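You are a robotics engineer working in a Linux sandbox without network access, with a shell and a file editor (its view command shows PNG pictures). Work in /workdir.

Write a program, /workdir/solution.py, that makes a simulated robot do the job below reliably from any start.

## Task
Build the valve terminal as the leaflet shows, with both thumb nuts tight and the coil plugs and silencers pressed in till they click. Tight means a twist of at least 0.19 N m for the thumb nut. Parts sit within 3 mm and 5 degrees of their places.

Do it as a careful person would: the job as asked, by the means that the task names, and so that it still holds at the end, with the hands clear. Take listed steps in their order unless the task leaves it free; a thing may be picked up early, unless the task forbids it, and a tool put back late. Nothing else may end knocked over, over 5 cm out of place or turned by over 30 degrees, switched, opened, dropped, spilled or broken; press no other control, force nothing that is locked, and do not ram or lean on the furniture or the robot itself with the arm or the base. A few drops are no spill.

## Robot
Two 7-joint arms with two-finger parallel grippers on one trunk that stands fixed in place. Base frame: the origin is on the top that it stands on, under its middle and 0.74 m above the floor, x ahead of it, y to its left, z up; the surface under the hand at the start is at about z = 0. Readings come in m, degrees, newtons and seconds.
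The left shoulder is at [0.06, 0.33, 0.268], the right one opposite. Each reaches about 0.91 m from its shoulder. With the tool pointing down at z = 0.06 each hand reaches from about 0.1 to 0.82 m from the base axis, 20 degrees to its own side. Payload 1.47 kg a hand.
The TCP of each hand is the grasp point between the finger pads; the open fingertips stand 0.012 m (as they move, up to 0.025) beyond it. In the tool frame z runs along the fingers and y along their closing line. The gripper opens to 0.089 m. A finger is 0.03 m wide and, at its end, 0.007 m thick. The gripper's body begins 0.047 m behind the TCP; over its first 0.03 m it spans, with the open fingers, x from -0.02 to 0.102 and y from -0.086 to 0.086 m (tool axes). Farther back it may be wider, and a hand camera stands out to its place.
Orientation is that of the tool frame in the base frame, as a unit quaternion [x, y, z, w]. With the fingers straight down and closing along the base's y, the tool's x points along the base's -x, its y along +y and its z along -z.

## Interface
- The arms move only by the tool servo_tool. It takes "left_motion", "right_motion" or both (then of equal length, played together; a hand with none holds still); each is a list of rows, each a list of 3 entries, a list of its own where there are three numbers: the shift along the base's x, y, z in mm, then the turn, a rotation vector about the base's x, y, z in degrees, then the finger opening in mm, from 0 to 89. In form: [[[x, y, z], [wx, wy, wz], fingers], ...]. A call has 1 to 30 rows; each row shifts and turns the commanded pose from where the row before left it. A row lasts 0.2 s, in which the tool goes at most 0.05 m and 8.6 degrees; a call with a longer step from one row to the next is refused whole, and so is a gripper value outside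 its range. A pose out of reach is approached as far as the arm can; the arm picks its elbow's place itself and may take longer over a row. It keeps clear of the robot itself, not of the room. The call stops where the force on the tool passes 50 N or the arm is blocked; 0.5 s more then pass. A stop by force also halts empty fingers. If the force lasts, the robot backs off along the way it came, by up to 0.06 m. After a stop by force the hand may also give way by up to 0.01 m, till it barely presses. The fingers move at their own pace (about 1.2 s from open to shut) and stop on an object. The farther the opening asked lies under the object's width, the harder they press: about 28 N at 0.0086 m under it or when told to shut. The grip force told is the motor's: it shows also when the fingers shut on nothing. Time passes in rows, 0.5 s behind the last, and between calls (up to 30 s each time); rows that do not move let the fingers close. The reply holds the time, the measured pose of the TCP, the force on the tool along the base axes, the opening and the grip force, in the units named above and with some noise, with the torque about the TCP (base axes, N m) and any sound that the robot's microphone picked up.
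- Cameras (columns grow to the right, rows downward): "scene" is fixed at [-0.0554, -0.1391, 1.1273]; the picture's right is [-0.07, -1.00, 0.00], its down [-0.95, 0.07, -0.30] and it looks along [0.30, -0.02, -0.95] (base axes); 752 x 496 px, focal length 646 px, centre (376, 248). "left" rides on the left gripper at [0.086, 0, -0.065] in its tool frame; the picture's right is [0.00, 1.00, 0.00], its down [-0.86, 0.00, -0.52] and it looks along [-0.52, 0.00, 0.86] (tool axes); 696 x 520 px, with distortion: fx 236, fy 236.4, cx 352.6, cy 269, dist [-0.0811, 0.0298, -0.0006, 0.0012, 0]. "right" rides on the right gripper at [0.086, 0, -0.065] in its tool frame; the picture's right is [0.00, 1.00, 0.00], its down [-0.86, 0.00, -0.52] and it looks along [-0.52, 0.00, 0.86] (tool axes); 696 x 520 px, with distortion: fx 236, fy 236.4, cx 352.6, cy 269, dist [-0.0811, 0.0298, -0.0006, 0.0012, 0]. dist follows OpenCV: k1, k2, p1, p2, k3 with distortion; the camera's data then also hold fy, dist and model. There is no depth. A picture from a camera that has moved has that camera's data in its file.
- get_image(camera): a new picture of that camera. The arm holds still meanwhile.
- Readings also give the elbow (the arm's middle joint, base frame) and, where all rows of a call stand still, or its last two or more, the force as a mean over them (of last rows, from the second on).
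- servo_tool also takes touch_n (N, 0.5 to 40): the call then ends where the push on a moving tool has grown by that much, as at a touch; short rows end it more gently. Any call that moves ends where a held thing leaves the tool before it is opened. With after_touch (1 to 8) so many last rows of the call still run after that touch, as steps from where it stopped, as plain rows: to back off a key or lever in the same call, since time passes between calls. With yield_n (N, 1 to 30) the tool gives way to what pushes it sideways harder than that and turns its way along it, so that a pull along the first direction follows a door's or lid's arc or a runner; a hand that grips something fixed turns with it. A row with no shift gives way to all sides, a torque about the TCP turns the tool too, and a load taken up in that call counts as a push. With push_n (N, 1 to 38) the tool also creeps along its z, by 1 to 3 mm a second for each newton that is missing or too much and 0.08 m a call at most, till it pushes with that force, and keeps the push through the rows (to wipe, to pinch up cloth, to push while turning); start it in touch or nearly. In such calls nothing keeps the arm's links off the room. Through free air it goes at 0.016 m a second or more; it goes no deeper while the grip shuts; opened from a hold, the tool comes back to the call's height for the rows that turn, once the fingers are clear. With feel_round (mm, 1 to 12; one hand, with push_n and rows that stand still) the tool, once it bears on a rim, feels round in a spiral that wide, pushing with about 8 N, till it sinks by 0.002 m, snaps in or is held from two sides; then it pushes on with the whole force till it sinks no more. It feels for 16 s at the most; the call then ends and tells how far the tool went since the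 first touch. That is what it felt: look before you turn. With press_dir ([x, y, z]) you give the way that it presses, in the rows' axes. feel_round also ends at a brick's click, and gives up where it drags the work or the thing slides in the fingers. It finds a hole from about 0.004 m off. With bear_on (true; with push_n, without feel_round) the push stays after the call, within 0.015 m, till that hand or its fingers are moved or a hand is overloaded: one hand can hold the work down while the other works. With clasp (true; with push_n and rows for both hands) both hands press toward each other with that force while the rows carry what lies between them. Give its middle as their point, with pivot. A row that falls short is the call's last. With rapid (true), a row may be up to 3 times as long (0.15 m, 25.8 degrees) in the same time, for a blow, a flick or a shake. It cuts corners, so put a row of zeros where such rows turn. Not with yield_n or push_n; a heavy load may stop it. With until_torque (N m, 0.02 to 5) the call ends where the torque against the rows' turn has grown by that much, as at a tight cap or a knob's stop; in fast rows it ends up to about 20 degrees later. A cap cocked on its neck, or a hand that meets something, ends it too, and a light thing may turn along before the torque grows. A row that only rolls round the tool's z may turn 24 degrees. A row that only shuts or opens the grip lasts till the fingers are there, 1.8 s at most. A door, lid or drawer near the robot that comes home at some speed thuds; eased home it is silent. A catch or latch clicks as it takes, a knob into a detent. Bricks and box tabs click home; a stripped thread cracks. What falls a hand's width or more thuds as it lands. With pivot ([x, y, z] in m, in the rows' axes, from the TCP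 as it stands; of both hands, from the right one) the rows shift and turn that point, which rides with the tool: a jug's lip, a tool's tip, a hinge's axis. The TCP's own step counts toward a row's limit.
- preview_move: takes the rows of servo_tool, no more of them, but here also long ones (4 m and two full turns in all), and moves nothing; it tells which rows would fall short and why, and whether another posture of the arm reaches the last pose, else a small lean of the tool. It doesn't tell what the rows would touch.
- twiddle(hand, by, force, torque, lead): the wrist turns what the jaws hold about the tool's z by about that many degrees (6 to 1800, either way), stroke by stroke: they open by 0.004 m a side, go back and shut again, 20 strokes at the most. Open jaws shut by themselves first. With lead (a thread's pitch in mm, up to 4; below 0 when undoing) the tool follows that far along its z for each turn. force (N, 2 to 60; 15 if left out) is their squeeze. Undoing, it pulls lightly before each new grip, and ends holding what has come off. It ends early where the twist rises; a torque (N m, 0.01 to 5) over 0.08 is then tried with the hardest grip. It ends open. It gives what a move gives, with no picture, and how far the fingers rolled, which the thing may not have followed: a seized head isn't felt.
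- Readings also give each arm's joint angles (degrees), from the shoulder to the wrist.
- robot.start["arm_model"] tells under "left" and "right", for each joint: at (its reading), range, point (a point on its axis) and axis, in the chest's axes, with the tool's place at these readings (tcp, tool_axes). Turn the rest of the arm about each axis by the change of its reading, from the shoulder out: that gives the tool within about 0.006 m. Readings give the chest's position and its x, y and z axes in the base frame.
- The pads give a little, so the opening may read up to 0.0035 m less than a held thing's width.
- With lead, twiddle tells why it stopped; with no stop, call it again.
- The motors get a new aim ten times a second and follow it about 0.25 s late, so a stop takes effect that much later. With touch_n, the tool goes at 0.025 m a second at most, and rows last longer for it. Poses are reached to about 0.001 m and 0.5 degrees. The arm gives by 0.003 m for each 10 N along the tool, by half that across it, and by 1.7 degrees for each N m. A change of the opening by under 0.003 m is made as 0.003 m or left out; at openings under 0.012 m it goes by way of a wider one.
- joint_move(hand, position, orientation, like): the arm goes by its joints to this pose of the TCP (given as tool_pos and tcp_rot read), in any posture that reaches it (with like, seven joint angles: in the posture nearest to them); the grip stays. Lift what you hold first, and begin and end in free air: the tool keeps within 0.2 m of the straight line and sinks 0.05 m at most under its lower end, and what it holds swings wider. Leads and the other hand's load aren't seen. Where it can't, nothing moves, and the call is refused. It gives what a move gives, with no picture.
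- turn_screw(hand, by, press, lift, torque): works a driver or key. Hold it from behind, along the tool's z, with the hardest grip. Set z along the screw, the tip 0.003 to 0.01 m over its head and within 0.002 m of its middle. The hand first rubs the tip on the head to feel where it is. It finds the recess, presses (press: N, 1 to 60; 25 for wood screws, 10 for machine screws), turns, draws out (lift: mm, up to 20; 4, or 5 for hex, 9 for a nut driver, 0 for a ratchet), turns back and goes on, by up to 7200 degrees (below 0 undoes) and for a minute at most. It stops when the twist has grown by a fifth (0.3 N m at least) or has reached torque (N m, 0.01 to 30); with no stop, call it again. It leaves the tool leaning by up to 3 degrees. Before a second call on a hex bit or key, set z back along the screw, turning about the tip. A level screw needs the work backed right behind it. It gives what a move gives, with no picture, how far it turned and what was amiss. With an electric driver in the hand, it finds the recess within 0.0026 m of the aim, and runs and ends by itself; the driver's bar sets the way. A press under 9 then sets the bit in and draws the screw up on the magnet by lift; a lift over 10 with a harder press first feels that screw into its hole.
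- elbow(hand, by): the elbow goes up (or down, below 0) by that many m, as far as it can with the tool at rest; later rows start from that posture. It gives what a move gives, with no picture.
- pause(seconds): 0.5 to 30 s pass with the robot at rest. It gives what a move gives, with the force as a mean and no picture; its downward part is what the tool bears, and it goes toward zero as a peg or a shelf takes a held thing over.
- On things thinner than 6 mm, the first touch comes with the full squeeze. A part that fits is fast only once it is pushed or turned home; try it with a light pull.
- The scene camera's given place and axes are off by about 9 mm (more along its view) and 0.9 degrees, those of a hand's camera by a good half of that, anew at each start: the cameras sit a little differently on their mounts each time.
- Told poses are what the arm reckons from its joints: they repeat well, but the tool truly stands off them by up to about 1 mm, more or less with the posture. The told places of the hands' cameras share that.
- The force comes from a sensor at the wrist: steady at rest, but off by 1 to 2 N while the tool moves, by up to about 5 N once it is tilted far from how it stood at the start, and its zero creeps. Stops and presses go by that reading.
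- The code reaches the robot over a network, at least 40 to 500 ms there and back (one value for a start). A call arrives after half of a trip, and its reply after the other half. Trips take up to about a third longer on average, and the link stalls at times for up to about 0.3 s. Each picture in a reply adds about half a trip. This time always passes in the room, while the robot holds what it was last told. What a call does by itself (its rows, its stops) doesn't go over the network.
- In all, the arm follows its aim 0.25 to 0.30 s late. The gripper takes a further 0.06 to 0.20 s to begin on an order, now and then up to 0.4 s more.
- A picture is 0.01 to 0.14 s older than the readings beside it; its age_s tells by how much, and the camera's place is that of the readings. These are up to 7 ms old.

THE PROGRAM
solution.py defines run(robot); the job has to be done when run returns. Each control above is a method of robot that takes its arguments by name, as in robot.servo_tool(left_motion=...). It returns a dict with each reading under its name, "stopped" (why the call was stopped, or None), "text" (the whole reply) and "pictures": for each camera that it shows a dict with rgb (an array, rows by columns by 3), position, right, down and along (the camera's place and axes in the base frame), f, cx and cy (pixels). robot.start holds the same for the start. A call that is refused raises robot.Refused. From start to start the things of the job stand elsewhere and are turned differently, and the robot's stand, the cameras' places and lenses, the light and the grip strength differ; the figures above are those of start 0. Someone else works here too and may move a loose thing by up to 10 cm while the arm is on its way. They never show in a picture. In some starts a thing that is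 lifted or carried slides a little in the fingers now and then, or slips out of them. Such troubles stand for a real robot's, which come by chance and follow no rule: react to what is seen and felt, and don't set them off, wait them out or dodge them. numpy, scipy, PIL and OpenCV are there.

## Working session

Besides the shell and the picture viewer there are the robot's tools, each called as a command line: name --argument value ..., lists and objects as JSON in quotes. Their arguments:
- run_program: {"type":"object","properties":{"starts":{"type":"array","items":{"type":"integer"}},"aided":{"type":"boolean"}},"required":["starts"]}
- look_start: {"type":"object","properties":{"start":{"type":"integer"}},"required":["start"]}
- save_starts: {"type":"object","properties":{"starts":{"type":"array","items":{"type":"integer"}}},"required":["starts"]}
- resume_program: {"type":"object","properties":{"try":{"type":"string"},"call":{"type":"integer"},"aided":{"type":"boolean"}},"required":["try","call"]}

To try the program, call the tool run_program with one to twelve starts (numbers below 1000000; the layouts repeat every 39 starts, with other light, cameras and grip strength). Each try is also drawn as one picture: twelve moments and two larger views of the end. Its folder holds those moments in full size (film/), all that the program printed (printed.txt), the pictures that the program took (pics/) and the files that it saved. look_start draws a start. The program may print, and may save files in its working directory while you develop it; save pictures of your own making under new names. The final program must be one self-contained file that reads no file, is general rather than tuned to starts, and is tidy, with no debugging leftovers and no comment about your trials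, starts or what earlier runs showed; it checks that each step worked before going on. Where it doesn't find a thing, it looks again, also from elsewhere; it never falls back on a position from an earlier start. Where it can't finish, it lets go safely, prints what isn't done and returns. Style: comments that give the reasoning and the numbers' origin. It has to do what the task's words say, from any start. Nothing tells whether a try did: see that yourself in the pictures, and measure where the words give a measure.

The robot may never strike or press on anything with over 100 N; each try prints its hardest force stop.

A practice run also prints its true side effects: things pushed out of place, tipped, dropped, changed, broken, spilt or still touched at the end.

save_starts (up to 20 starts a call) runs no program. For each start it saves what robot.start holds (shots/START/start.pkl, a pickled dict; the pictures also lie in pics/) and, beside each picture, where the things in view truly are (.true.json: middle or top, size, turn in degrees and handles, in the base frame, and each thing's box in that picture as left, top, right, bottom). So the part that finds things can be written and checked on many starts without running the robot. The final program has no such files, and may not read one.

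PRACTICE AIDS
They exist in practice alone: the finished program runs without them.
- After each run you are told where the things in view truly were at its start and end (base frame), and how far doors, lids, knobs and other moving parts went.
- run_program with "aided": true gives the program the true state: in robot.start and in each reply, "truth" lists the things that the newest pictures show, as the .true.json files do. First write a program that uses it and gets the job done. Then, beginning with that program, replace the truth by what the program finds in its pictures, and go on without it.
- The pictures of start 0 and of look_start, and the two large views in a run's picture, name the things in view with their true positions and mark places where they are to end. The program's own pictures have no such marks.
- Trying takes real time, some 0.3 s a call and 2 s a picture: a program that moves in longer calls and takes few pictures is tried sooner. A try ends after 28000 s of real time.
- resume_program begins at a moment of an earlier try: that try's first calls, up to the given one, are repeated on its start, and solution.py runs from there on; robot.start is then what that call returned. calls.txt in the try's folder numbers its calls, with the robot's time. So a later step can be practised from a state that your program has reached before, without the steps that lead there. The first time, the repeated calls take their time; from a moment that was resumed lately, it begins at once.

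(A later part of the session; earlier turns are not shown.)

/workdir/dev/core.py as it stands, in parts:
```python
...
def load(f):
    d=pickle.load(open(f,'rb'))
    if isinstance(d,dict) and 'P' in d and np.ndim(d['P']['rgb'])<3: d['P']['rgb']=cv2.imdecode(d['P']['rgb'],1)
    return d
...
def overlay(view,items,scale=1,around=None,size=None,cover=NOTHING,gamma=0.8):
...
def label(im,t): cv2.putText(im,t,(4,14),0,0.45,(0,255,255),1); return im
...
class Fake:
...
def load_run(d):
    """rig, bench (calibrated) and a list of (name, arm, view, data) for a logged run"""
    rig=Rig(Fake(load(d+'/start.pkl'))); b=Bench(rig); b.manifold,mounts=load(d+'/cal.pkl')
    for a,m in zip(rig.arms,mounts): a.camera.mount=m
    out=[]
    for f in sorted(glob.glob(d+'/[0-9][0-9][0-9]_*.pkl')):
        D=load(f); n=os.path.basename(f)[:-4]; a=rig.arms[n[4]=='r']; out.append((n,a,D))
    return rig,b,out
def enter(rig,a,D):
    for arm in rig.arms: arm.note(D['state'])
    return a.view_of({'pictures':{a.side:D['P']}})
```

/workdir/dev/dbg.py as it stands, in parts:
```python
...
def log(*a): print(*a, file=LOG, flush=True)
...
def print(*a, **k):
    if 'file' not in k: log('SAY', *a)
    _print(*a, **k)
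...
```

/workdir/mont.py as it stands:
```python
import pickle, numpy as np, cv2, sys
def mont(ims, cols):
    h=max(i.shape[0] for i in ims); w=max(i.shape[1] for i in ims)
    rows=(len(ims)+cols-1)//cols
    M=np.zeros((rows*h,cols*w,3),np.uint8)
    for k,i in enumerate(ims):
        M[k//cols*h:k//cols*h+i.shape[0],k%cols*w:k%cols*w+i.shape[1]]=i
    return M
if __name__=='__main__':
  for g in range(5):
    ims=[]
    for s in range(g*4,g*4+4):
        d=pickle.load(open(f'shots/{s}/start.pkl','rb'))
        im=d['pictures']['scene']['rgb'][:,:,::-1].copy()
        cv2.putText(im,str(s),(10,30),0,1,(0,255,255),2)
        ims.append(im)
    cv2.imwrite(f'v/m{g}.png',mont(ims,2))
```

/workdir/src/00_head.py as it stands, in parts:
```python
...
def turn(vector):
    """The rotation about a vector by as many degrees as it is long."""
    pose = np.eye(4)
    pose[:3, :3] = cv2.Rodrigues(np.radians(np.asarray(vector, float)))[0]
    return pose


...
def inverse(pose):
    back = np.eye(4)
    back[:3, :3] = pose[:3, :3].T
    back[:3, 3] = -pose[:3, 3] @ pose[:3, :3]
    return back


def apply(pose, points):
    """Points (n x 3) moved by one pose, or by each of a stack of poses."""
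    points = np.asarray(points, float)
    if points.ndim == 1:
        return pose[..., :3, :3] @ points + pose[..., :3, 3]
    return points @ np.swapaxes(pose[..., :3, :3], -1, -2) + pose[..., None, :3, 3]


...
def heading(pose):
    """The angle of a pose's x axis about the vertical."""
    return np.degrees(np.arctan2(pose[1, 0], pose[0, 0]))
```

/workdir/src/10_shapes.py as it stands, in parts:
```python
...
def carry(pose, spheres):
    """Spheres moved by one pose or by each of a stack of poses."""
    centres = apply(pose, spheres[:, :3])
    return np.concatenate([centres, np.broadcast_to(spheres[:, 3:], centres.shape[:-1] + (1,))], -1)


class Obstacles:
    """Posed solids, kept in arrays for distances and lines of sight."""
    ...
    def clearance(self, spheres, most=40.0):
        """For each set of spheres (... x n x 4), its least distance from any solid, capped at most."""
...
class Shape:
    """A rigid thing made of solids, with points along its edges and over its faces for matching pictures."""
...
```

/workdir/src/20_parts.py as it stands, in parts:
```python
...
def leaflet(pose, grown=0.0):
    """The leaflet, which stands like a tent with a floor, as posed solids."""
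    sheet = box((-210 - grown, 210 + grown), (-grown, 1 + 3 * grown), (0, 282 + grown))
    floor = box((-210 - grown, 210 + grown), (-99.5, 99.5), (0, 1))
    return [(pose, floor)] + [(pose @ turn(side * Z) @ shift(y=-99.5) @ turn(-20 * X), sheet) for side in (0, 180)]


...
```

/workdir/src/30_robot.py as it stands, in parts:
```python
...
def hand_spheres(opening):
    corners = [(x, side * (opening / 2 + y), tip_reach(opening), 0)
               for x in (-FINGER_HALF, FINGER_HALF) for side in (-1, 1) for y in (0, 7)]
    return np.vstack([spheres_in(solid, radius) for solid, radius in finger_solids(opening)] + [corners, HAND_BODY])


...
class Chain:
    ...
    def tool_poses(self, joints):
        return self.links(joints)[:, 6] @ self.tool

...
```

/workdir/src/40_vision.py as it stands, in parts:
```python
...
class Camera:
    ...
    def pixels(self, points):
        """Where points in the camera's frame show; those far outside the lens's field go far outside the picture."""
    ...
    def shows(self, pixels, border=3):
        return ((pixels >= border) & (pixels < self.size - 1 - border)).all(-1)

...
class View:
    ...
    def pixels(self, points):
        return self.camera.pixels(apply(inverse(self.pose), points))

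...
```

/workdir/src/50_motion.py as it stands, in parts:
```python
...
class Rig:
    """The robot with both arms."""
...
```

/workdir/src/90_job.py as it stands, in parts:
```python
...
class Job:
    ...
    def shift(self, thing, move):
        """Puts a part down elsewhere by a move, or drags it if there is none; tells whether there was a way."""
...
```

```bash
cd /workdir && grep -n -B16 -m1 "not on its place" runs/025_start18/log.txt | cut -c1-420; echo; grep -n -B14 -m1 "stands 4.0" runs/025_start3/log.txt | cut -c1-330
```

```text
880-  #641 1651s servo r {'push_n': 8, 'feel_round': 3} [331.6 302.   86.4] F [0.7 0.8 1.5] w 14.8 T [-0.22 -0.06 -0.03] q [58 42  3 88 44 41 88] dR [-0.6 -0.7  0.2] stopped in row 3 (right hand): it sank and bears again, or is held fro {'the right tool went since the first touch': [0.0016, -0.005, -0.0066]} 
881-SEAT left silencer False from [ 0.95  1.55 13.48  0.74 -0.8  -0.56] to [ 2.85 -3.45  6.88 -0.64 -0.71  0.19]
882-  #642 1652s servo r  [330.9 301.7 101. ] F [0.1 0.  0.3] w 14.8 T [-0.06  0.01  0.02] q [58 41  3 88 44 42 89] dR [-0.5 -0.6  0.1]   
883-  #643 1653s servo r {'touch_n': 8} [328.7 305.8 100.7] F [-0.1  0.   0.7] w 14.8 T [-0.08 -0.04  0.  ] q [58 41  4 87 45 42 88] dR [0.3 0.1 0.2]   
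884-  #644 PIC 109_r by aim
885-   measure 0.54 [-0.12  0.06 -0.36 -0.    0.    0.  ] truth [('lencer', array([-0.9,  1.9,  0.2]), -70.0, 10)]
886-   manifold [ 0.59 -0.98  0.41  0.03  0.14  0.  ]
887-  #645 1655s servo r {'touch_n': 8} [328.8 305.3  96. ] F [ 0.1 -0.4  1. ] w 14.8 T [-0.06 -0.03  0.  ] q [57 42  4 87 45 41 88] dR [0.3 0.1 0.2]   
888-  #646 1657s servo r {'touch_n': 5} [329.6 305.9  92.2] F [0.  0.1 1.2] w 14.8 T [-0.08 -0.03 -0.01] q [57 42  4 87 45 41 88] dR [0.3 0.  0.2] stopped in row 5 (right hand): the force on the tool changed by as muc  
889-  #647 1667s servo r {'push_n': 8, 'feel_round': 3} [320.8 304.4  80.7] F [ 0.6 -0.4  2. ] w 14.8 T [-0.03  0.02  0.01] q [60 45  1 82 38 48 95] dR [-6.1  0.6  2. ] stopped in row 3 (right hand): it sank and bears again, or is held fro {'the right tool went since the first touch': [-0.009, -0.0019, -0.0113]} 
890-SEAT left silencer True from [-0.4   0.07 16.41  0.27  0.02  0.16] to [-8.4  -0.83  1.11 -6.15  0.56  2.01]
891-  #648 1668s servo r  [322.6 305.3  80.5] F [2.8 3.4 0.1] w 21.1 T [ 0.   -0.01 -0.07] q [60 45  1 82 38 47 95] dR [-6.   0.4  1.8]   
892-  #649 1670s servo r  [320.3 304.2 105.2] F [ 0.2 -0.1  0.8] w 21.5 T [-0.04  0.02  0.03] q [60 42  0 82 37 50 96] dR [-6.1  0.4  2. ]   
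893-  #650 1671s servo r  [321.1 303.8 128.9] F [-0.3  0.1  0.5] w 21.5 T [-0.06 -0.04  0.  ] q [60 40  0 81 36 52 98] dR [-6.3  0.5  2.1]   
894-  #651 PIC 110_r by locate
895-   manifold [ 0.57 -1.03  0.13  0.01  0.09 -0.02]
896:SAY fitting the left silencer: the silencer is not on its place

390-  #280 504s servo r {'touch_n': 8} [289.1  33.2 121.5] F [ 0.2  0.4 -1.1] w 14.1 T [-0.12  0.05  0.02] q [106   2 -48 135   2  43 146] dR    
391-  #281 505s servo r {'touch_n': 8} [289.2  33.4 117.9] F [ 0.1  0.4 -0.9] w 14.1 T [-0.12  0.03  0.02] q [106   2 -48 135   3  43 145] dR    
392-  #282 PIC 053_r by aim
393-   measure 0.90 [-0.   -0.03  0.01  0.    0.06  0.01] truth [('mp bar', array([-0.6,  0.5,  0.1]), 90.0, 1)]
394-   manifold [-0.04  0.18  0.67  0.02 -0.05  0.02]
395-  #283 507s servo r {'touch_n': 8} [288.9  32.7 112.4] F [ 0.4  0.3 -1. ] w 14.1 T [-0.1   0.08  0.02] q [106   3 -48 136   4  42 144] dR    
396-  #284 510s servo r {'touch_n': 5} [289.  33.  88.] F [-0.4  0.5  0.8] w 14.1 T [-0.2   0.05 -0.02] q [104   7 -46 137   9  38 141] dR [ 0.   0.1 -0. ] stopped in row 14 (right hand): the force on the tool changed by as mu  
397-SEAT clamp bar True from [ 0.26 -0.54 25.04 -0.2   0.13  0.04] to [ 0.36 -0.24  0.64  0.04  0.05 -0.04]
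398-  #285 512s servo r  [289.  33.  88.] F [0.3 0.5 0.1] w 20.5 T [-0.09  0.05  0.01] q [104   7 -46 137   9  38 141] dR [ 0.   0.1 -0. ]   
399-  #286 513s servo r  [288.3  32.7 112.7] F [ 0.3  0.3 -0.2] w 20.5 T [-0.05  0.05  0.02] q [105   2 -47 136   4  42 145] dR [ 0.   0.1 -0. ]   
400-  #287 514s servo r  [288.7  33.6 118.3] F [ 0.1  0.4 -0.3] w 20.5 T [-0.08  0.03  0.01] q [105   2 -47 136   3  42 146] dR [ 0.   0.1 -0. ]   
401-  #288 PIC 054_r by locate
402-   manifold [ 0.28  0.11  0.6  -0.05 -0.05  0.01]
403-   locate 4.0 b 0.98 [(' valve', array([11.2,  0.2, -5. ]), -90.0, 0), ('mp bar', array([ 0.2,  0.2, -0. ]), 90.0, 0)]
404:SAY fitting the clamp bar: the clamp bar stands 4.0 mm off its seat
```

```bash
cd /workdir && cat > dev/t42.py <<'EOF'
from core import *
for d in sorted(glob.glob('runs/%s_*'%sys.argv[1])):
    if not os.path.exists(d+'/tent.pkl'): continue
    T=load(d+'/tent.pkl'); s=int(d.split('start')[1]); t=None
    for f in sorted(glob.glob(d+'/0[0-2]*.pkl')):
        for u in load(f)['truth'] or []:
            if u['name']=='leaflet': t=u
        if t: break
    M=load(d+'/cal.pkl')[0]
    P=shift(*(1000*np.array(t['centre'])*(1,1,0)))@turn(t['yaw']*Z)
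    print(s,'est in true frame',(inverse(P)@T)[:2,3].round(),round(heading(inverse(P)@T)),'true in M',(inverse(M)@P)[:2,3].round(),round(heading(inverse(M)@P)),t['size'],t['centre'][2])
EOF
python dev/t42.py 025
cat > dev/t43.py <<'EOF'
import re,glob,sys,numpy as np
ok=[];bad=[]
for f in sorted(glob.glob(f'runs/{sys.argv[1]}_*/log.txt')):
    last={}
    for l in open(f):
        m=re.match(r'  #(\d+) (\d+)s (joint|servo) (\w) .* q \[(.*?)\]',l)
        if m:
            q=np.array(m[5].split(),float); last[m[4]]=q; side=m[4]
            if m[3]=='joint': ok.append(q)
        if 'REFUSED' in l: bad.append((f[5:-8],tuple(np.array(l.split('[')[1].strip()[:-1].split(),float).astype(int).tolist()),last[side].astype(int).tolist(),side))
ok=np.array(ok); print(len(ok),np.histogram(ok[:,3],[0,130,140,145,150,155,160,165,170,180])[0])
print(np.histogram([b[1][3] for b in bad],[0,130,140,145,150,155,160,165,170,180])[0])
seen=set()
for b in bad:
    if b[1] not in seen and b[1][3]<156: print(*b)
    seen.add(b[1])
EOF
python dev/t43.py 025
```

```text
0 est in true frame [5. 5.] 0 true in M [ 78. 271.] 7 [0.42, 0.193, 0.265] 0.133
1 est in true frame [-0.  4.] 0 true in M [-31. 261.] 6 [0.42, 0.193, 0.265] 0.133
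11 est in true frame [-2.  4.] 1 true in M [-31. 260.] -3 [0.42, 0.193, 0.265] 0.133
12 est in true frame [-2.  5.] 0 true in M [-18. 257.] 0 [0.42, 0.193, 0.265] 0.133
13 est in true frame [1. 4.] 0 true in M [ 29. 266.] 4 [0.42, 0.193, 0.265] 0.133
15 est in true frame [-3.  4.] 1 true in M [ -8. 230.] 0 [0.42, 0.193, 0.265] 0.133
17 est in true frame [3. 3.] 0 true in M [-84. 267.] -9 [0.42, 0.193, 0.265] 0.133
18 est in true frame [1. 4.] 0 true in M [-84. 248.] 15 [0.42, 0.193, 0.265] 0.133
2 est in true frame [2. 3.] 1 true in M [-81. 259.] -5 [0.42, 0.193, 0.265] 0.133
3 est in true frame [-0.  4.] 0 true in M [  2. 265.] 8 [0.42, 0.193, 0.265] 0.133
4 est in true frame [0. 5.] -1 true in M [139. 240.] 0 [0.42, 0.193, 0.265] 0.133
5 est in true frame [3. 5.] 0 true in M [ -9. 275.] 7 [0.42, 0.193, 0.265] 0.133
5951 [3710  778  332  309  222  199  196  157   48]
[ 7  1  2  2  9  0  0  4 17]
025_start13 (-47, 26, 78, 147, -23, 105, -127) [-38, 1, 57, 145, -11, 107, -108] r
025_start13 (-50, 51, 91, 150, -34, 103, -146) [-45, 26, 76, 146, -25, 109, -134] r
025_start13 (-60, 35, 100, 146, -24, 113, -144) [-45, 26, 76, 146, -25, 109, -134] r
025_start15 (32, -20, 37, 141, 23, 128, 98) [24, 4, 54, 131, -9, 103, 98] l
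025_start17 (142, -85, 29, 127, -28, 86, 36) [129, -68, 16, 144, -12, 77, -43] l
025_start17 (64, -53, -5, 104, -5, 122, -68) [60, -27, -20, 105, 5, 101, 2] r
025_start17 (105, -68, -5, 117, -1, 104, -108) [140, -46, 9, 143, -6, 60, -146] l
025_start2 (97, -83, 42, 109, -26, 105, -142) [110, -65, 21, 137, -13, 84, -144] l
025_start2 (-25, -80, 19, 153, 19, 105, -77) [11, -63, 6, 160, 16, 82, -98] r
025_start4 (161, -59, -19, 130, 36, 71, 28) [67, 53, -126, 43, 107, -91, -65] r
025_start5 (-28, 43, 88, 151, -24, 97, -146) [2, 24, 66, 140, -20, 103, -142] r
025_start5 (-53, 36, 90, 153, -15, 90, -147) [-19, 28, 84, 145, -20, 103, -148] r
025_start5 (-35, 25, 102, 144, -15, 111, -151) [-19, 28, 84, 145, -20, 103, -148] r
025_start5 (39, -81, 30, 80, -60, 67, -114) [90, -32, 27, 83, -104, 110, -44] r
025_start5 (125, -94, 42, 118, -26, 106, 44) [115, -63, 32, 125, -35, 109, 78] r
025_start5 (72, -83, 42, 109, -26, 105, 96) [56, -50, 26, 109, -26, 97, 96] r
```

```bash
cd /workdir && cat > dev/t44.py <<'EOF'
from core import *
for s,side,qs in ((4,1,[[12,-6,26,97,-22,83,-142],[-26,10,42,100,-24,73,-145],[-44,17,51,98,-23,70,-147]]),(2,0,[[10,13,2,76,0,91,-52],[36,29,2,70,-1,82,-85],[41,42,3,53,-2,85,-78]]),(15,1,[[20,-17,4,113,2,85,33],[13,-26,9,142,6,62,73]])):
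    d=f'runs/025_start{s}'; rig=Rig(Fake(load(d+'/start.pkl'))); a=rig.arms[side]; T=load(d+'/tent.pkl'); M=load(d+'/cal.pkl')[0]
    O=Obstacles(leaflet(T)); print(s,'tent',T[:2,3],heading(T))
    for q in qs:
        t=a.chain.tool_poses(np.array([q],float))[0]; sp=carry(t,hand_spheres(89.)); c=O.clearance(sp[:,None],100)
        k=c.argmin(); print('  ',t[:3,3].round(),'z',t[:3,2],'x',t[:3,0],'clear %.0f'%c[k],'sphere',hand_spheres(89.)[k],'in tent',apply(inverse(T),sp[k,:3]).round(),'inM',apply(inverse(M),t[:3,3]).round())
EOF
python dev/t44.py; sed -n 85,92p runs/025_start15/log.txt | cut -c1-200; grep -n -E "BEGUN" runs/025_start15/log.txt | cut -c1-100; grep -n "131[34] " runs/025_start2/calls.txt | cut -c1-400
```

```text
4 tent [545.72 -67.3 ] -90.85076423258644
   [ 480. -107.  415.] z [ 0.33 -0.27 -0.91] x [-0.94 -0.07 -0.32] clear 100 sphere [-11.5  -48.    -0.29   3.5 ] in tent [ 85. -54. 433.] inM [178. 179. 415.]
   [ 585. -276.  283.] z [ 0.09 -0.26 -0.96] x [-0.97  0.19 -0.15] clear 30 sphere [15.   44.5  12.21  0.  ] in tent [167.  38. 258.] inM [348. 283. 283.]
   [ 608. -356.  260.] z [ 0.06 -0.14 -0.99] x [-0.94  0.33 -0.1 ] clear 47 sphere [ 83.   4. -62.  15.] in tent [249. -14. 312.] inM [428. 306. 260.]
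2 tent [562.14 149.1 ] -94.46986416984967
   [583. 220. 379.] z [-0.   -0.01 -1.  ] x [ 0.44 -0.9   0.01] clear 100 sphere [-11.5  -48.    -0.29   3.5 ] in tent [-107.   51.  379.] inM [-150.  283.  379.]
   [545. -40. 274.] z [-0.01  0.01 -1.  ] x [-0.54 -0.84 -0.  ] clear 27 sphere [ 15.   -44.5   12.21   0.  ] in tent [224.  29. 261.] inM [110. 245. 274.]
   [ 546. -116.  252.] z [ 0. -0. -1.] x [-0.52 -0.85  0.  ] clear 26 sphere [-15.    44.5   12.21   0.  ] in tent [232. -29. 239.] inM [186. 245. 252.]
15 tent [506.32  34.24] -134.3815940944136
   [ 408. -165.  357.] z [-0.02  0.01 -1.  ] x [ 0.99 -0.16 -0.02] clear 83 sphere [-15.   -51.5   12.21   0.  ] in tent [178.  27. 345.] inM [200. 304. 357.]
   [ 376. -190.  228.] z [ 0.02  0.03 -1.  ] x [ 0.58 -0.81 -0.02] clear 34 sphere [-15.   -44.5   12.21   0.  ] in tent [205.  57. 218.] inM [240. 299. 228.]
  #67 156s joint l  [ 26.3 -89.2 173.3] F [-0.1  0.  -0.3] w 88.9 T [ 0.   -0.01  0.  ] q [  8  55 103 128 -55  78 136] dR    dq 4.2
  #68 PIC 012_l by visit
   obs 14 things 0.2s  
SEARCH
  #69 161s joint l  [183.2 -53.  116. ] F [0.1 0.2 0.6] w 88.9 T [-0.08  0.01  0.01] q [ 16  27  70 121 -38  78  97] dR    dq 2.9
  #70 162s joint l  [136.4 136.7 179.9] F [1.  2.4 0.8] w 88.9 T [-0.33  0.06  0.2 ] q [ 24   4  54 131  -9 103  98] dR    dq 0.5
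   REFUSED joint_move it found no way there; nothing moved [ 32. -20.  37. 141.  23. 128.  98.]
  #72 165s joint l  [311.5 242.  223.6] F [ 1.2  3.1 -0.7] w 88.9 T [-0.32  0.16  0.33] q [ -2  -5  28 124  -6 100  66] dR    dq 8.7
29:BEGUN M [331.83 190.39] -134.5 8 tent [506.32  34.24] [array([ 4.17, -0.7 , -2.56,  0.29, -0.23, 
1313:1313 2604.4 s joint_move
1314:1314 2605.8 s joint_move
```

```bash
cd /workdir && cat > dev/t45.py <<'EOF'
from core import *
ims=[]
for s in (15,4,2):
    d=f'runs/025_start{s}'; rig,b,out=load_run(d); T=load(d+'/tent.pkl')
    sh=Shape('t',[x._replace(colour='light') for P,x in leaflet(T)[1:2]],8)
    n=0
    for name,a,D in out:
        v=enter(rig,a,D); e=apply(inverse(T),v.eye); p=v.pixels(apply(T,np.array([[210*np.sign(e[0]),0,150.]])))
        if abs(e[0])>260 and abs(e[1])<130 and v.shows(p,30)[0]:
            ims.append(label(overlay(v,[(sh,P) for P,x in leaflet(T)[1:]]),f'{s} {name} {e.round()}')); n+=1
            if n>1: break
cv2.imwrite('v/out.png',mont(ims[:4],2))
EOF
python dev/t45.py
```

```text
(no output)
```

View /workdir/v/out.png

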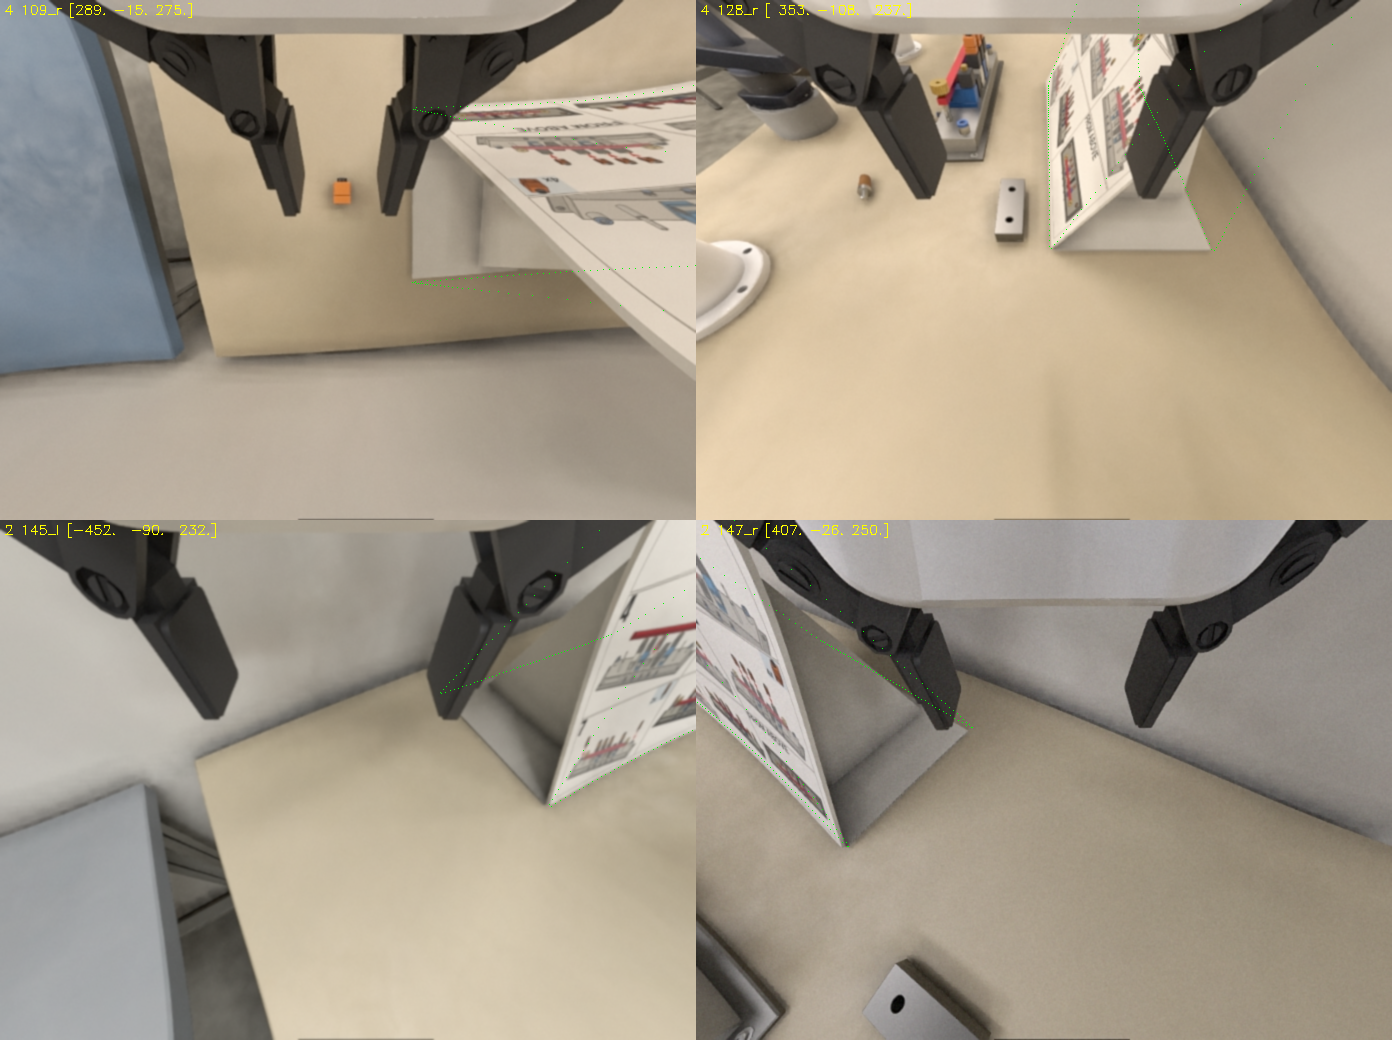

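```bash
cd /workdir && cat > dev/t45.py <<'EOF'
from core import *
ims=[]
for s,pics in ((4,('109','128')),(2,('145','147'))):
    d=f'runs/025_start{s}'; rig,b,out=load_run(d); T=load(d+'/tent.pkl')
    for name,a,D in out:
        if name[:3] not in pics: continue
        v=enter(rig,a,D); t=[u for u in D['truth'] if u['name']=='leaflet']
        if t: T=shift(*(1000*np.array(t[0]['centre'])*(1,1,0)))@turn(t[0]['yaw']*Z)
        im=cv2.rotate(overlay(v,[]),cv2.ROTATE_180)
        for lean,col in ((20,(0,255,0)),(25,(0,0,255)),(30,(255,0,0)),(35,(255,0,255))):
            h=np.linspace(0,265,60); top=-96.5+265*np.tan(np.radians(lean))
            P=np.vstack([np.column_stack([np.full(60,x),-96.5+h*np.tan(np.radians(lean)),h]) for x in (-210,210)]+[np.column_stack([np.linspace(-210,210,60),np.full(60,top),np.full(60,265)])])
            for u in v.pixels(apply(T,P)):
                if np.abs(u).max()<1e4: cv2.circle(im,tuple(np.round(u).astype(int)),1,col,-1)
        ims.append(label(cv2.rotate(im,cv2.ROTATE_180),f'{s} {name} {bool(t)}'))
cv2.imwrite('v/out.png',mont(ims[:4],2))
EOF
python dev/t45.py
```

```text
(no output)
```

View /workdir/v/out.png

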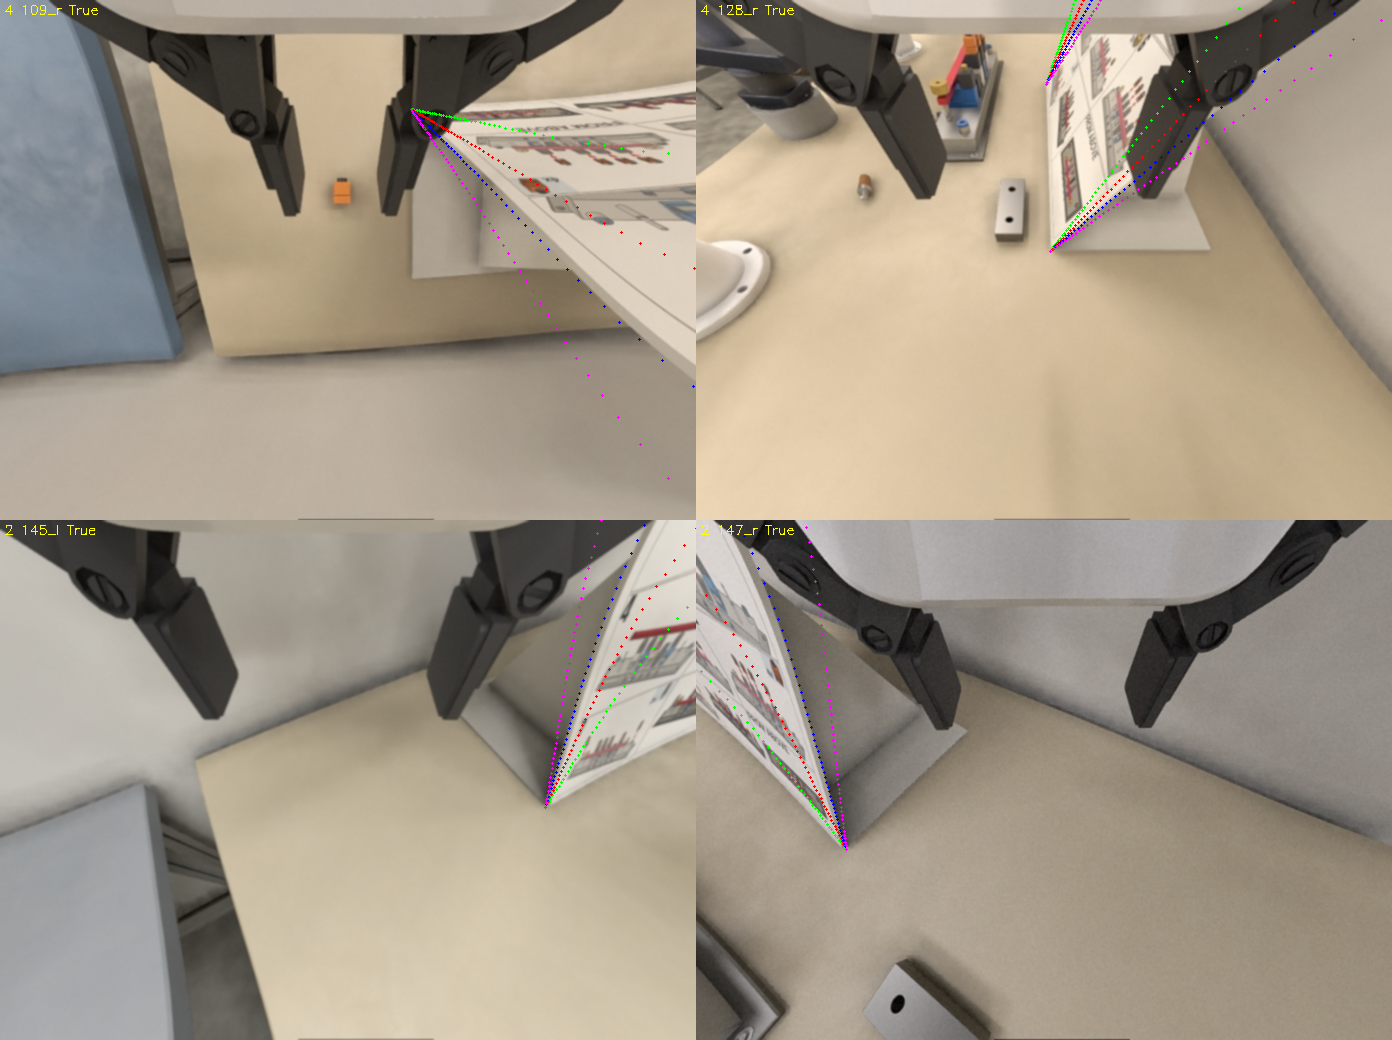

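```bash
cd /workdir && cat > dev/t46.py <<'EOF'
import re,glob,sys,numpy as np,collections
S=collections.defaultdict(list)
for f in sorted(glob.glob('runs/02*_*/log.txt')+glob.glob('runs/01[5-9]_*/log.txt')):
    hold=False; L=open(f).read().split('\n')
    for i,l in enumerate(L):
        if l.startswith('PICK'): name=l.strip()[5:38]
        m=re.match(r'  #(\d+) (\d+)s (joint|servo) (\w) (?:\{.*?\})? *\[(.*?)\] F',l)
        if m: t=int(m[2]); p=np.array(m[5].split(),float)
        if 'hold vs plan' in l: t0=t;p0=p
        if m and 'held thing left' in l:
            nxt=[x for x in L[i:i+12] if 'obs' in x][:1]
            print(f[5:-8],name,'dt',t-t0,'moved',(p-p0).round(),m[3],(nxt or [''])[0][20:100])
        if l.startswith('SEAT') and f>'runs/024':
            k=[x for x in ('valve','block','bar','nut','plug','silencer') if x in l][0]
            S[k].append(('F' if 'feel_round' in L[i-1] else 'd')+('' if 'True' in l else '!'))
for k in S: print(k,collections.Counter(S[k]))
EOF
python dev/t46.py
```

```text
Traceback (most recent call last):
  File "/workdir/dev/t46.py", line 12, in <module>
    print(f[5:-8],name,'dt',t-t0,'moved',(p-p0).round(),m[3],(nxt or [''])[0][20:100])
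                  ^^^^
NameError: name 'name' is not defined
```

```bash
cd /workdir && sed -i "s/hold=False; L=/name='?';t0=0;p0=np.zeros(3); L=/" dev/t46.py && python dev/t46.py
```

```text
019_start1 ? dt 437 moved [ 354. -224.   40.] servo 
022_start2 white valve [333. 419.  30.] left dt 4 moved [ 17. -34.  83.] joint s  +white(292,507,17|-163 s1.3 t2.0)
022_start6 coil plug [96. 69.  9.] right fit dt 19 moved [ 0. -0. 39.] servo s  +coil (62,97,9|90 s1.2 t2.6)
022_start6 silencer [351.  73.   8.] right f dt 2 moved [ 0.  1. 25.] servo s  
025_start0 thumb nut [ 194. -226.    9.] lef dt 7 moved [ 55. 131.  89.] joint s  +coil (420,-11,9|-90 s0.8 t2.5)
025_start1 silencer [317. 226.  56.] right f dt 2 moved [ 0.  1. 46.] servo s  
025_start15 thumb nut [  13. -219.    9.] rig dt 142 moved [ -68. -335.    8.] servo s -thumb(13,-220,9|-13 s0.0 t2.7) +thumb(-19,-224,12|-5 s1.4 t2.2)
025_start2 white valve [256. 549.  30.] left dt 5 moved [  86. -130.   76.] joint s  +white(386,506,11|6 s1.3 t2.6) +white(336,418,30|-169 s1.4 t2.7)
025_start2 white valve [336. 418.  30.] left dt 3 moved [-0. -0. 75.] servo s  +white(224,361,11|-129 s1.0 t2.3)
025_start2 coil plug [381. -90.   9.] left f dt 2 moved [ 0. -0. 28.] servo s  
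025_start3 blanking block [421. 332.  15.] l dt 3 moved [-0. -0. 75.] servo s  +blank(482,360,15|76 s1.3 t2.7)
025_start4 thumb nut [ 127. -141.    9.] lef dt 3 moved [41.  0. 76.] servo s  +thumb(149,-145,12|77 s1.4 t2.3) +coil (171,-245,9|-29 s1.5 t2.7)
025_start4 coil plug [ 283. -211.    9.] rig dt 7 moved [ 129. -271.  318.] joint s  
025_start5 blue valve [321.   7.  30.] left  dt 3 moved [-0. -0. 73.] servo s  +blue (249,72,30|-3 s1.1 t1.9) +blue (330,-15,30|-15 s1.2 t2.1)
025_start5 thumb nut [320.  70.   9.] right  dt 1 moved [ 0. -0. 25.] servo s  +thumb(321,70,9|47 s1.3 t2.7)
valve Counter({'F': 26, 'd': 22})
block Counter({'d': 9, 'F': 3})
bar Counter({'d': 9, 'F!': 4, 'F': 4})
nut Counter({'d': 14, 'F': 6})
plug Counter({'F': 37, 'F!': 1})
silencer Counter({'F': 6, 'd': 4, 'F!': 2})
```

```bash
cd /workdir && for f in runs/02[45]_*/log.txt; do grep -B8 -E "^SEAT.*silencer" $f | grep -E "SEAT|measure|feel" | sed -e 's/stopped in.*first touch//' -e "s/servo . {'push_n': 8, 'feel_round': 3}//" -e 's/ q \[[^]]*\]//'| cut -c1-190; done | head -50; echo; grep -h -E "^SEAT.*bar" runs/025_*/log.txt | cut -c1-150
```

```text
   measure 0.74 [-0.01 -0.21 -0.04  0.    0.   -0.  ] truth [('lencer', array([-2. , -1.1,  0.2]), -27.0, 1)]
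  #575 1331s  [338.5 220.2  75. ] F [1.1 1.3 0.4] w 15.3 T [-0.2   0.06 -0.01] dR [2.  1.  2.8] ': [0.0005, 0.0001, -0.0025], 'heard': 'snap'} 
SEAT left silencer True from [-0.16 -0.1  16.67 -0.07  0.14  0.25] to [ 1.14  0.3  -1.83  2.04  1.    2.76]
   measure 0.90 [ 0.05  0.    0.17  0.01  0.   -0.01] truth [('lencer', array([-0.7, -0. ,  0.5]), -26.0, 1)]
  #554 1309s  [338.7 219.1  78.4] F [1.2 3.7 5.2] w 14.8 T [0.07 0.09 0.01] dR [1.8 0.3 3.8]  {'the right tool went since the first touch': [-0.0004, -0.0009, -0.0019]} 
SEAT left silencer True from [ 0.06  0.2  17.21 -0.21 -0.04  0.23] to [ 0.06 -0.9  -0.09  1.83  0.31  3.82]
   measure 0.63 [-0.06 -0.06 -0.13  0.    0.   -0.  ] truth [('lencer', array([-0.3,  0.8, -0.2]), -121.0, 2)]
  #592 1370s  [ 305.6 -105.7   74.5] F [-0.1 -0.4  1.6] w 14.8 T [0.02 0.04 0.01] dR [ 2.  -1.5 -0.3] ': [-0.0014, -0.0022, -0.0027], 'heard': 'snap'} 
SEAT right silencer True from [ 0.51  0.45 16.54 -0.24  0.27  0.14] to [-1.19 -2.45 -1.16  2.01 -1.52 -0.29]
   measure 0.80 [-0.    0.14 -0.01 -0.    0.    0.  ] truth [('lencer', array([-1.2,  0.1, -0.7]), -4.0, 0)]
SEAT left silencer True from [-0.21 -0.19 16.66 -0.21 -0.21 -0.09] to [ 0.29  0.41  1.96 -0.21 -0.21 -0.09]
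   measure 0.71 [ 0.06  0.12  0.15 -0.    0.    0.  ] truth [('lencer', array([ 0.4,  0.2, -0.2]), 97.0, 1)]
SEAT right silencer True from [ 0.02 -0.21 16.41  0.03  0.13 -0.06] to [ 0.02 -0.61  0.31  0.08  0.25 -0.21]
   measure 0.81 [ 0.02 -0.14  0.06 -0.    0.    0.  ] truth [('lencer', array([-0.4,  0.4, -0.7]), -71.0, 0)]
  #635 1638s  [331.5 304.9  86. ] F [-1.5 -4.2  8.4] w 14.8 T [-0.49  0.37  0.4 ] dR [-0.7  0.6 -3. ]  {'the right tool went since the first touch': [0.0021, -0.0009, -0.0004]} 
SEAT left silencer False from [-0.35 -0.33 16.95 -0.07 -0.08 -0.17] to [ 2.45 -0.73  7.25 -0.65  0.65 -2.95]
   measure 0.72 [ 0.26 -0.18  0.81 -0.    0.    0.  ] truth [('lencer', array([-1.2,  1.3, -0.3]), -71.0, 4)]
  #641 1651s  [331.6 302.   86.4] F [0.7 0.8 1.5] w 14.8 T [-0.22 -0.06 -0.03] dR [-0.6 -0.7  0.2] ': [0.0016, -0.005, -0.0066]} 
SEAT left silencer False from [ 0.95  1.55 13.48  0.74 -0.8  -0.56] to [ 2.85 -3.45  6.88 -0.64 -0.71  0.19]
   measure 0.54 [-0.12  0.06 -0.36 -0.    0.    0.  ] truth [('lencer', array([-0.9,  1.9,  0.2]), -70.0, 10)]
  #647 1667s  [320.8 304.4  80.7] F [ 0.6 -0.4  2. ] w 14.8 T [-0.03  0.02  0.01] dR [-6.1  0.6  2. ] ': [-0.009, -0.0019, -0.0113]} 
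SEAT left silencer True from [-0.4   0.07 16.41  0.27  0.02  0.16] to [-8.4  -0.83  1.11 -6.15  0.56  2.01]
   measure 0.54 [-0.02  0.02 -0.05  0.    0.   -0.  ] truth [('lencer', array([ 0.7, -0.9, -0.1]), 75.0, 1)]
  #700 1761s  [312.8 346.8  77.7] F [-1.   0.3  1.7] w 14.8 T [0.05 0.01 0.  ] dR [-1.  -0.1 -0.6] ': [0.0001, 0.0004, -0.0109]} 
SEAT left silencer True from [ 0.07  0.32 16.95 -0.02 -0.26 -0.2 ] to [-0.23  0.72  1.25 -1.03 -0.11 -0.57]
   measure 0.60 [ 0.05 -0.23  0.13  0.    0.   -0.  ] truth [('lencer', array([-0.3, -0.3,  0.6]), 86.0, 1)]
SEAT right silencer True from [ 0.12  0.12 17.28  0.19  0.1  -0.09] to [ 0.32 -0.88  1.18  0.16  0.04  0.04]
   measure 0.68 [-0.04  0.06 -0.12 -0.01  0.    0.  ] truth [('lencer', array([-0.7,  0.2,  0. ]), -5.0, 1)]
  #672 1510s  [340.  220.   82.3] F [-0.9  2.5  1.8] w 14.7 T [-0.39 -0.04  0.26] dR [-0.1  1.   0.8] ': [0.0003, 0.0001, -0.0109]} 
SEAT left silencer True from [ 0.23 -0.17 16.38 -0.    0.05 -0.16] to [-0.07  0.13  0.68 -0.08  0.98  0.76]
   measure 0.65 [ 0.03  0.19  0.06 -0.    0.    0.  ] truth [('lencer', array([ 0.1,  0.3, -0.6]), 4.0, 1)]
SEAT right silencer True from [-0.03 -0.14 16.67  0.14  0.11  0.06] to [ 0.57 -0.14  0.57  0.14  0.11  0.06]

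SEAT clamp bar True from [-0.11  1.09 24.55 -0.17 -0.02 -0.19] to [-0.11  0.49  0.05 -0.17 -0.02 -0.19]
SEAT clamp bar True from [ 0.14 -0.39 25.04  0.16  0.28  0.08] to [ 0.44 -0.49  0.34  0.08  0.2   0.08]
SEAT clamp bar True from [-0.3   0.07 24.49 -0.23  0.13  0.11] to [-0.2  -0.13  0.09 -0.31  0.05  0.02]
SEAT clamp bar False from [-0.07  0.48 24.92 -0.13 -0.04  0.17] to [ 0.83 -1.32 22.02  0.11 -0.28 -0.24]
SEAT clamp bar False from [-1.18 -1.49 22.98 -0.08  0.36  0.14] to [-1.28 -4.09 21.58  0.16  0.12 -0.02]
SEAT clamp bar False from [-1.51 -1.9  21.76  0.47  0.22  0.06] to [-0.81 -4.1  20.56 -0.02 -0.1  -0.1 ]
SEAT clamp bar True from [-0.02 -0.02 24.69  0.17 -0.36 -0.16] to [-0.02 -0.02 -0.11  0.17 -0.36 -0.16]
SEAT clamp bar True from [-0.02  0.52 24.83  0.01 -0.1   0.02] to [-3.72 -1.78 -1.37  1.05 -1.4   0.02]
SEAT clamp bar True from [-0.6   0.15 24.67 -0.05 -0.11  0.1 ] to [ 0.2  -0.45  0.27 -0.14 -0.2   0.1 ]
SEAT clamp bar True from [-0.35 -0.34 24.8   0.22 -0.05 -0.18] to [ 0.35 -0.54  0.3  -0.11 -0.05 -0.18]
SEAT clamp bar True from [ 0.09  0.21 25.15 -0.15  0.1   0.23] to [ 0.39 -0.69 -1.05 -0.15  0.1   0.07]
SEAT clamp bar True from [ 0.26 -0.54 25.04 -0.2   0.13  0.04] to [ 0.36 -0.24  0.64  0.04  0.05 -0.04]
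SEAT clamp bar True from [ 0.28  0.35 25.19 -0.03  0.12 -0.08] to [ 0.08  1.05  0.69 -0.11  0.05  0.73]
SEAT clamp bar True from [ 0.13 -0.84 25.08 -0.13 -0.02  0.01] to [-0.57  0.96 -0.42 -0.86 -0.11 -0.96]
SEAT clamp bar False from [-0.23  0.03 25.13 -0.   -0.03 -0.2 ] to [-2.43  5.63 14.53 -4.78 -0.26 -0.69]
SEAT clamp bar True from [ 0.08 -0.65 25.04  0.47 -0.24  0.08] to [0.88 4.35 0.24 0.3  0.41 0.17]
SEAT clamp bar True from [-0.5   0.39 25.06 -0.2  -0.06  0.04] to [-0.4  -0.31  0.26 -0.12  0.02  0.04]
```

```bash
cd /workdir && c() { sed -e 's/ T \[[^]]*\]//' -e 's/stopped in row//' -e "s/'force': 15, 'lead': np.float64(1.0), //" | cut -c1-${1:-230}; }; grep -B8 -m1 "does not get tight" runs/025_start17/log.txt | c 300; echo; grep -B7 -m2 "force on the " <(grep -v "^  #.*force on the" runs/025_start18/log.txt) | c 200; grep -B4 "SAY.*force on the" runs/025_start18/log.txt | c | head -5; echo;  grep -B5 "SAY.*out of reach" runs/025_start1/log.txt runs/025_start5/log.txt -h | c; grep -h -B1 "not between the" runs/025_start{1,2,3,13,15,18}/log.txt | c 170 | grep low
```

```text
   manifold [ 0.03 -0.49  0.48  0.03  0.36 -0.13]
  #323 937s servo r {'touch_n': 8} [288.  -52.4 124.1] F [ 0.  -0.3 -0.2] w 37.6 q [ 54 -12  -3 148   0  44 -39] dR    
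  #324 939s servo r {'touch_n': 8} [288.  -52.8  99.1] F [-0.1 -0.1  0.3] w 37.6 q [ 54  -8  -3 150   0  39 -39] dR [-0.1  0.  -0.1]   
  #325 1006s twidd r {'by': 720, 'torque': 0.26} [288.  -52.3  95.5] F [ 0.2  0.  -0.1] w 37.3 q [  47   -8    4  150    1   38 -102] dR [ 0.4 -0.3 61.5] the twist at the wrist rose to the torque asked for {'fingers rolled': 288.0, 'strokes': 8} 
  #326 1044s twidd r {'by': 720, 'torque': 0.26} [288.3 -51.7  94.8] F [ 0.   0.1 -0.2] w 36.4 q [ 36  -8  15 150   4  38 -11] dR [ -0.   -0.3 -30.9] the twist at the wrist rose to the torque asked for {'fingers rolled': 263.0, 'strokes': 5} 
  #327 1091s twidd r {'by': 720, 'torque': 0.26} [288.  -52.2  94.9] F [-0.2 -0.2 -0.2] w 36.4 q [ 32  -8  19 150   5  38 -10] dR [ -0.1  -0.3 -33.3] the twist at the wrist rose to the torque asked for {'fingers rolled': 353.0, 'strokes': 7} 
  #328 1117s twidd r {'by': 720, 'torque': 0.26} [287.6 -53.   94.7] F [-0.1  0.  -0.3] w 37.3 q [ 31  -8  20 150   5  38 -10] dR [  0.   -0.2 -33.1] the twist at the wrist rose to the torque asked for {'fingers rolled': 173.0, 'strokes': 4} 
  #329 1168s twidd r {'by': 720, 'torque': 0.26} [287.7 -52.1  94.8] F [ 0.3 -0.1 -0.4] w 36.4 q [  39   -8   11  150    3   38 -128] dR [ 0.7 -0.  86. ] the twist at the wrist rose to the torque asked for {'fingers rolled': 412.0, 'strokes': 7} 
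SAY retightening the right thumb nut: it does not get tight

  #150 342s joint r  [575.5 -52.1 350.5] F [-0.4  1.2  0.1] w 42.5 q [ 28  24   1  66  -1  90 -13] dR    dq 1.6
  #151 344s joint r  [343.4 254.2 288.5] F [ 0.1  0.6 -0.2] w 42.5 q [ 63  39   1  52  -1  88 -18] dR    dq 1.7
  #152 345s joint r  [369.3 304.6 117. ] F [ 0.5  1.2 -0.2] w 42.5 q [ 63  59   2  45  -2  76 -18] dR    dq 2.1
  #153 PIC 025_r by look_again
   obs 15 things 4.4s  +white(370,316,30|-6 s1.4 t2.7)
  #154 349s servo r  [368.3 304.5 116.2] F [0.1 0.7 0.2] w 42.5 q [ 63  59   2  46  -2  75 -19] dR    
  #155 352s servo r {'touch_n': 8} [368.9 304.7  65.4] F [0.4 1.  0.2] w 42.5 q [ 63  61   2  50  -2  69 -19] dR    
SAY fitting the white valve in station 3: the hand did not get through ( 6 (right hand): the force on the tool changed by as much as was asked)
--
  #160 363s joint r  [369.3 295.8 110.3] F [ 0.2  0.3 -0.2] w 42.5 q [ 68  62 -12  42  11  80  44] dR    dq 3.1
  #161 365s joint r  [369.8 296.3 105.3] F [-0.1  0.8  0.5] w 42.5 q [ 75  64 -30  42  28  81  95] dR    dq 1.0
  #162 367s joint r  [369.7 304.3 115.9] F [ 0.   0.8 -0.1] w 42.5 q [ 79  65 -41  43  37  81 149] dR    dq 3.6
  #163 PIC 027_r by look_again
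   obs 15 things 1.5s  +white(370,317,30|-13 s1.3 t2.3)
  #164 370s servo r  [367.8 305.6 116. ] F [-0.1  0.7 -0.1] w 42.5 q [ 79  65 -41  42  37  81 156] dR    
  #165 373s servo r {'touch_n': 8} [367.6 306.4  66.4] F [ 0.2  0.9 -0.3] w 42.5 q [ 80  68 -40  47  38  75 154] dR    
SAY fitting the white valve in station 3: the hand did not get through ( 6 (right hand): the force on the tool changed by as much as was asked)
   obs 15 things 4.4s  +white(370,316,30|-6 s1.4 t2.7)
  #154 349s servo r  [368.3 304.5 116.2] F [0.1 0.7 0.2] w 42.5 q [ 63  59   2  46  -2  75 -19] dR    
  #155 352s servo r {'touch_n': 8} [368.9 304.7  65.4] F [0.4 1.  0.2] w 42.5 q [ 63  61   2  50  -2  69 -19] dR    
  #156 354s servo r {'touch_n': 8} [369.5 304.8  46. ] F [-0.1  0.4  1. ] w 42.5 q [ 63  63   3  50  -2  67 -19] dR   6 (right hand): the force on the tool changed by as muc  
SAY fitting the white valve in station 3: the hand did not get through ( 6 (right hand): the force on the tool changed by as much as was asked)

  #137 255s joint l  [171.2 260.8 100.6] F [ 0.3  0.2 -0.6] w 73.5 q [ 10 -26  77 163  -6  76 148] dR    dq 0.7
  #138 PIC 024_l by look_again
   obs 15 things 3.0s  +blue (177,279,30|71 s1.4 t2.5)
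  #139 257s servo l  [171.4 262.1 101. ] F [ 0.2  0.2 -0.4] w 73.5 q [ 10 -26  77 163  -6  76 147] dR    
  #140 258s servo l {'touch_n': 8} [171.5 262.1  99. ] F [ 0.3  0.3 -0.4] w 73.5 q [  9 -26  78 163  -6  76 148] dR   {'left hand out of reach, approached as far as the arm can': "row 1 (row 1: the arm would meet the robot's body;
SAY fitting the blue valve in station 5: the hand did not get through (out of reach)
--
  #321 710s joint r  [ 154.9 -233.5  137. ] F [-0.5 -1.1  0.4] w 44.9 q [ -23   31   82  142  -21  105 -152] dR    dq 1.9
  #322 711s joint r  [  95.9 -195.   107.5] F [-0.3 -0.7  0.8] w 44.9 q [   2   50   84  143  -31  105 -146] dR    dq 1.2
  #323 PIC 061_r by look_again
   obs 15 things 1.6s  +thumb(97,-251,9|-90 s1.0 t2.7)
  #324 713s servo r  [  96.6 -220.1  107.5] F [-0.3 -0.9  0.4] w 44.9 q [  -6   50   87  148  -31  104 -145] dR   {'right hand out of reach, approached as far as the arm can': "row 2 (row 2: the arm would meet the robot's body; sh
SAY fitting the right thumb nut: the hand did not get through (out of reach)
   low 0.00 [ 0.   -0.01  0.  ] truth []
   low 0.15 [-0.38 -0.2   0.12] truth []
   low 0.00 [0. 0. 0.] truth []
   low 0.19 [-0.09 -0.22  0.02] truth []
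   low 0.39 [ 0.25 -0.22  0.01] truth [('mp bar', array([-4. , -0.7, -0.1]), -145.0, 0)]
   low 0.26 [ 0.44 -0.15  0.06] truth [('mb nut', array([-0.8, -2.3,  1.3]), 46.0, 38)]
   low 0.35 [ 0.11 -0.38  0.09] truth [('mb nut', array([2.2, 2.3, 1.3]), 46.0, 38)]
   low 0.12 [ 0.38 -0.1   0.  ] truth [('mb nut', array([ 2. , -2.8, -2.3]), 46.0, 38)]
   low 0.13 [ 0.04 -0.4   0.  ] truth [('mb nut', array([ 1.9, -2.4, -2.3]), 46.0, 38)]
   low 0.08 [-0.08  0.01  0.  ] truth []
```

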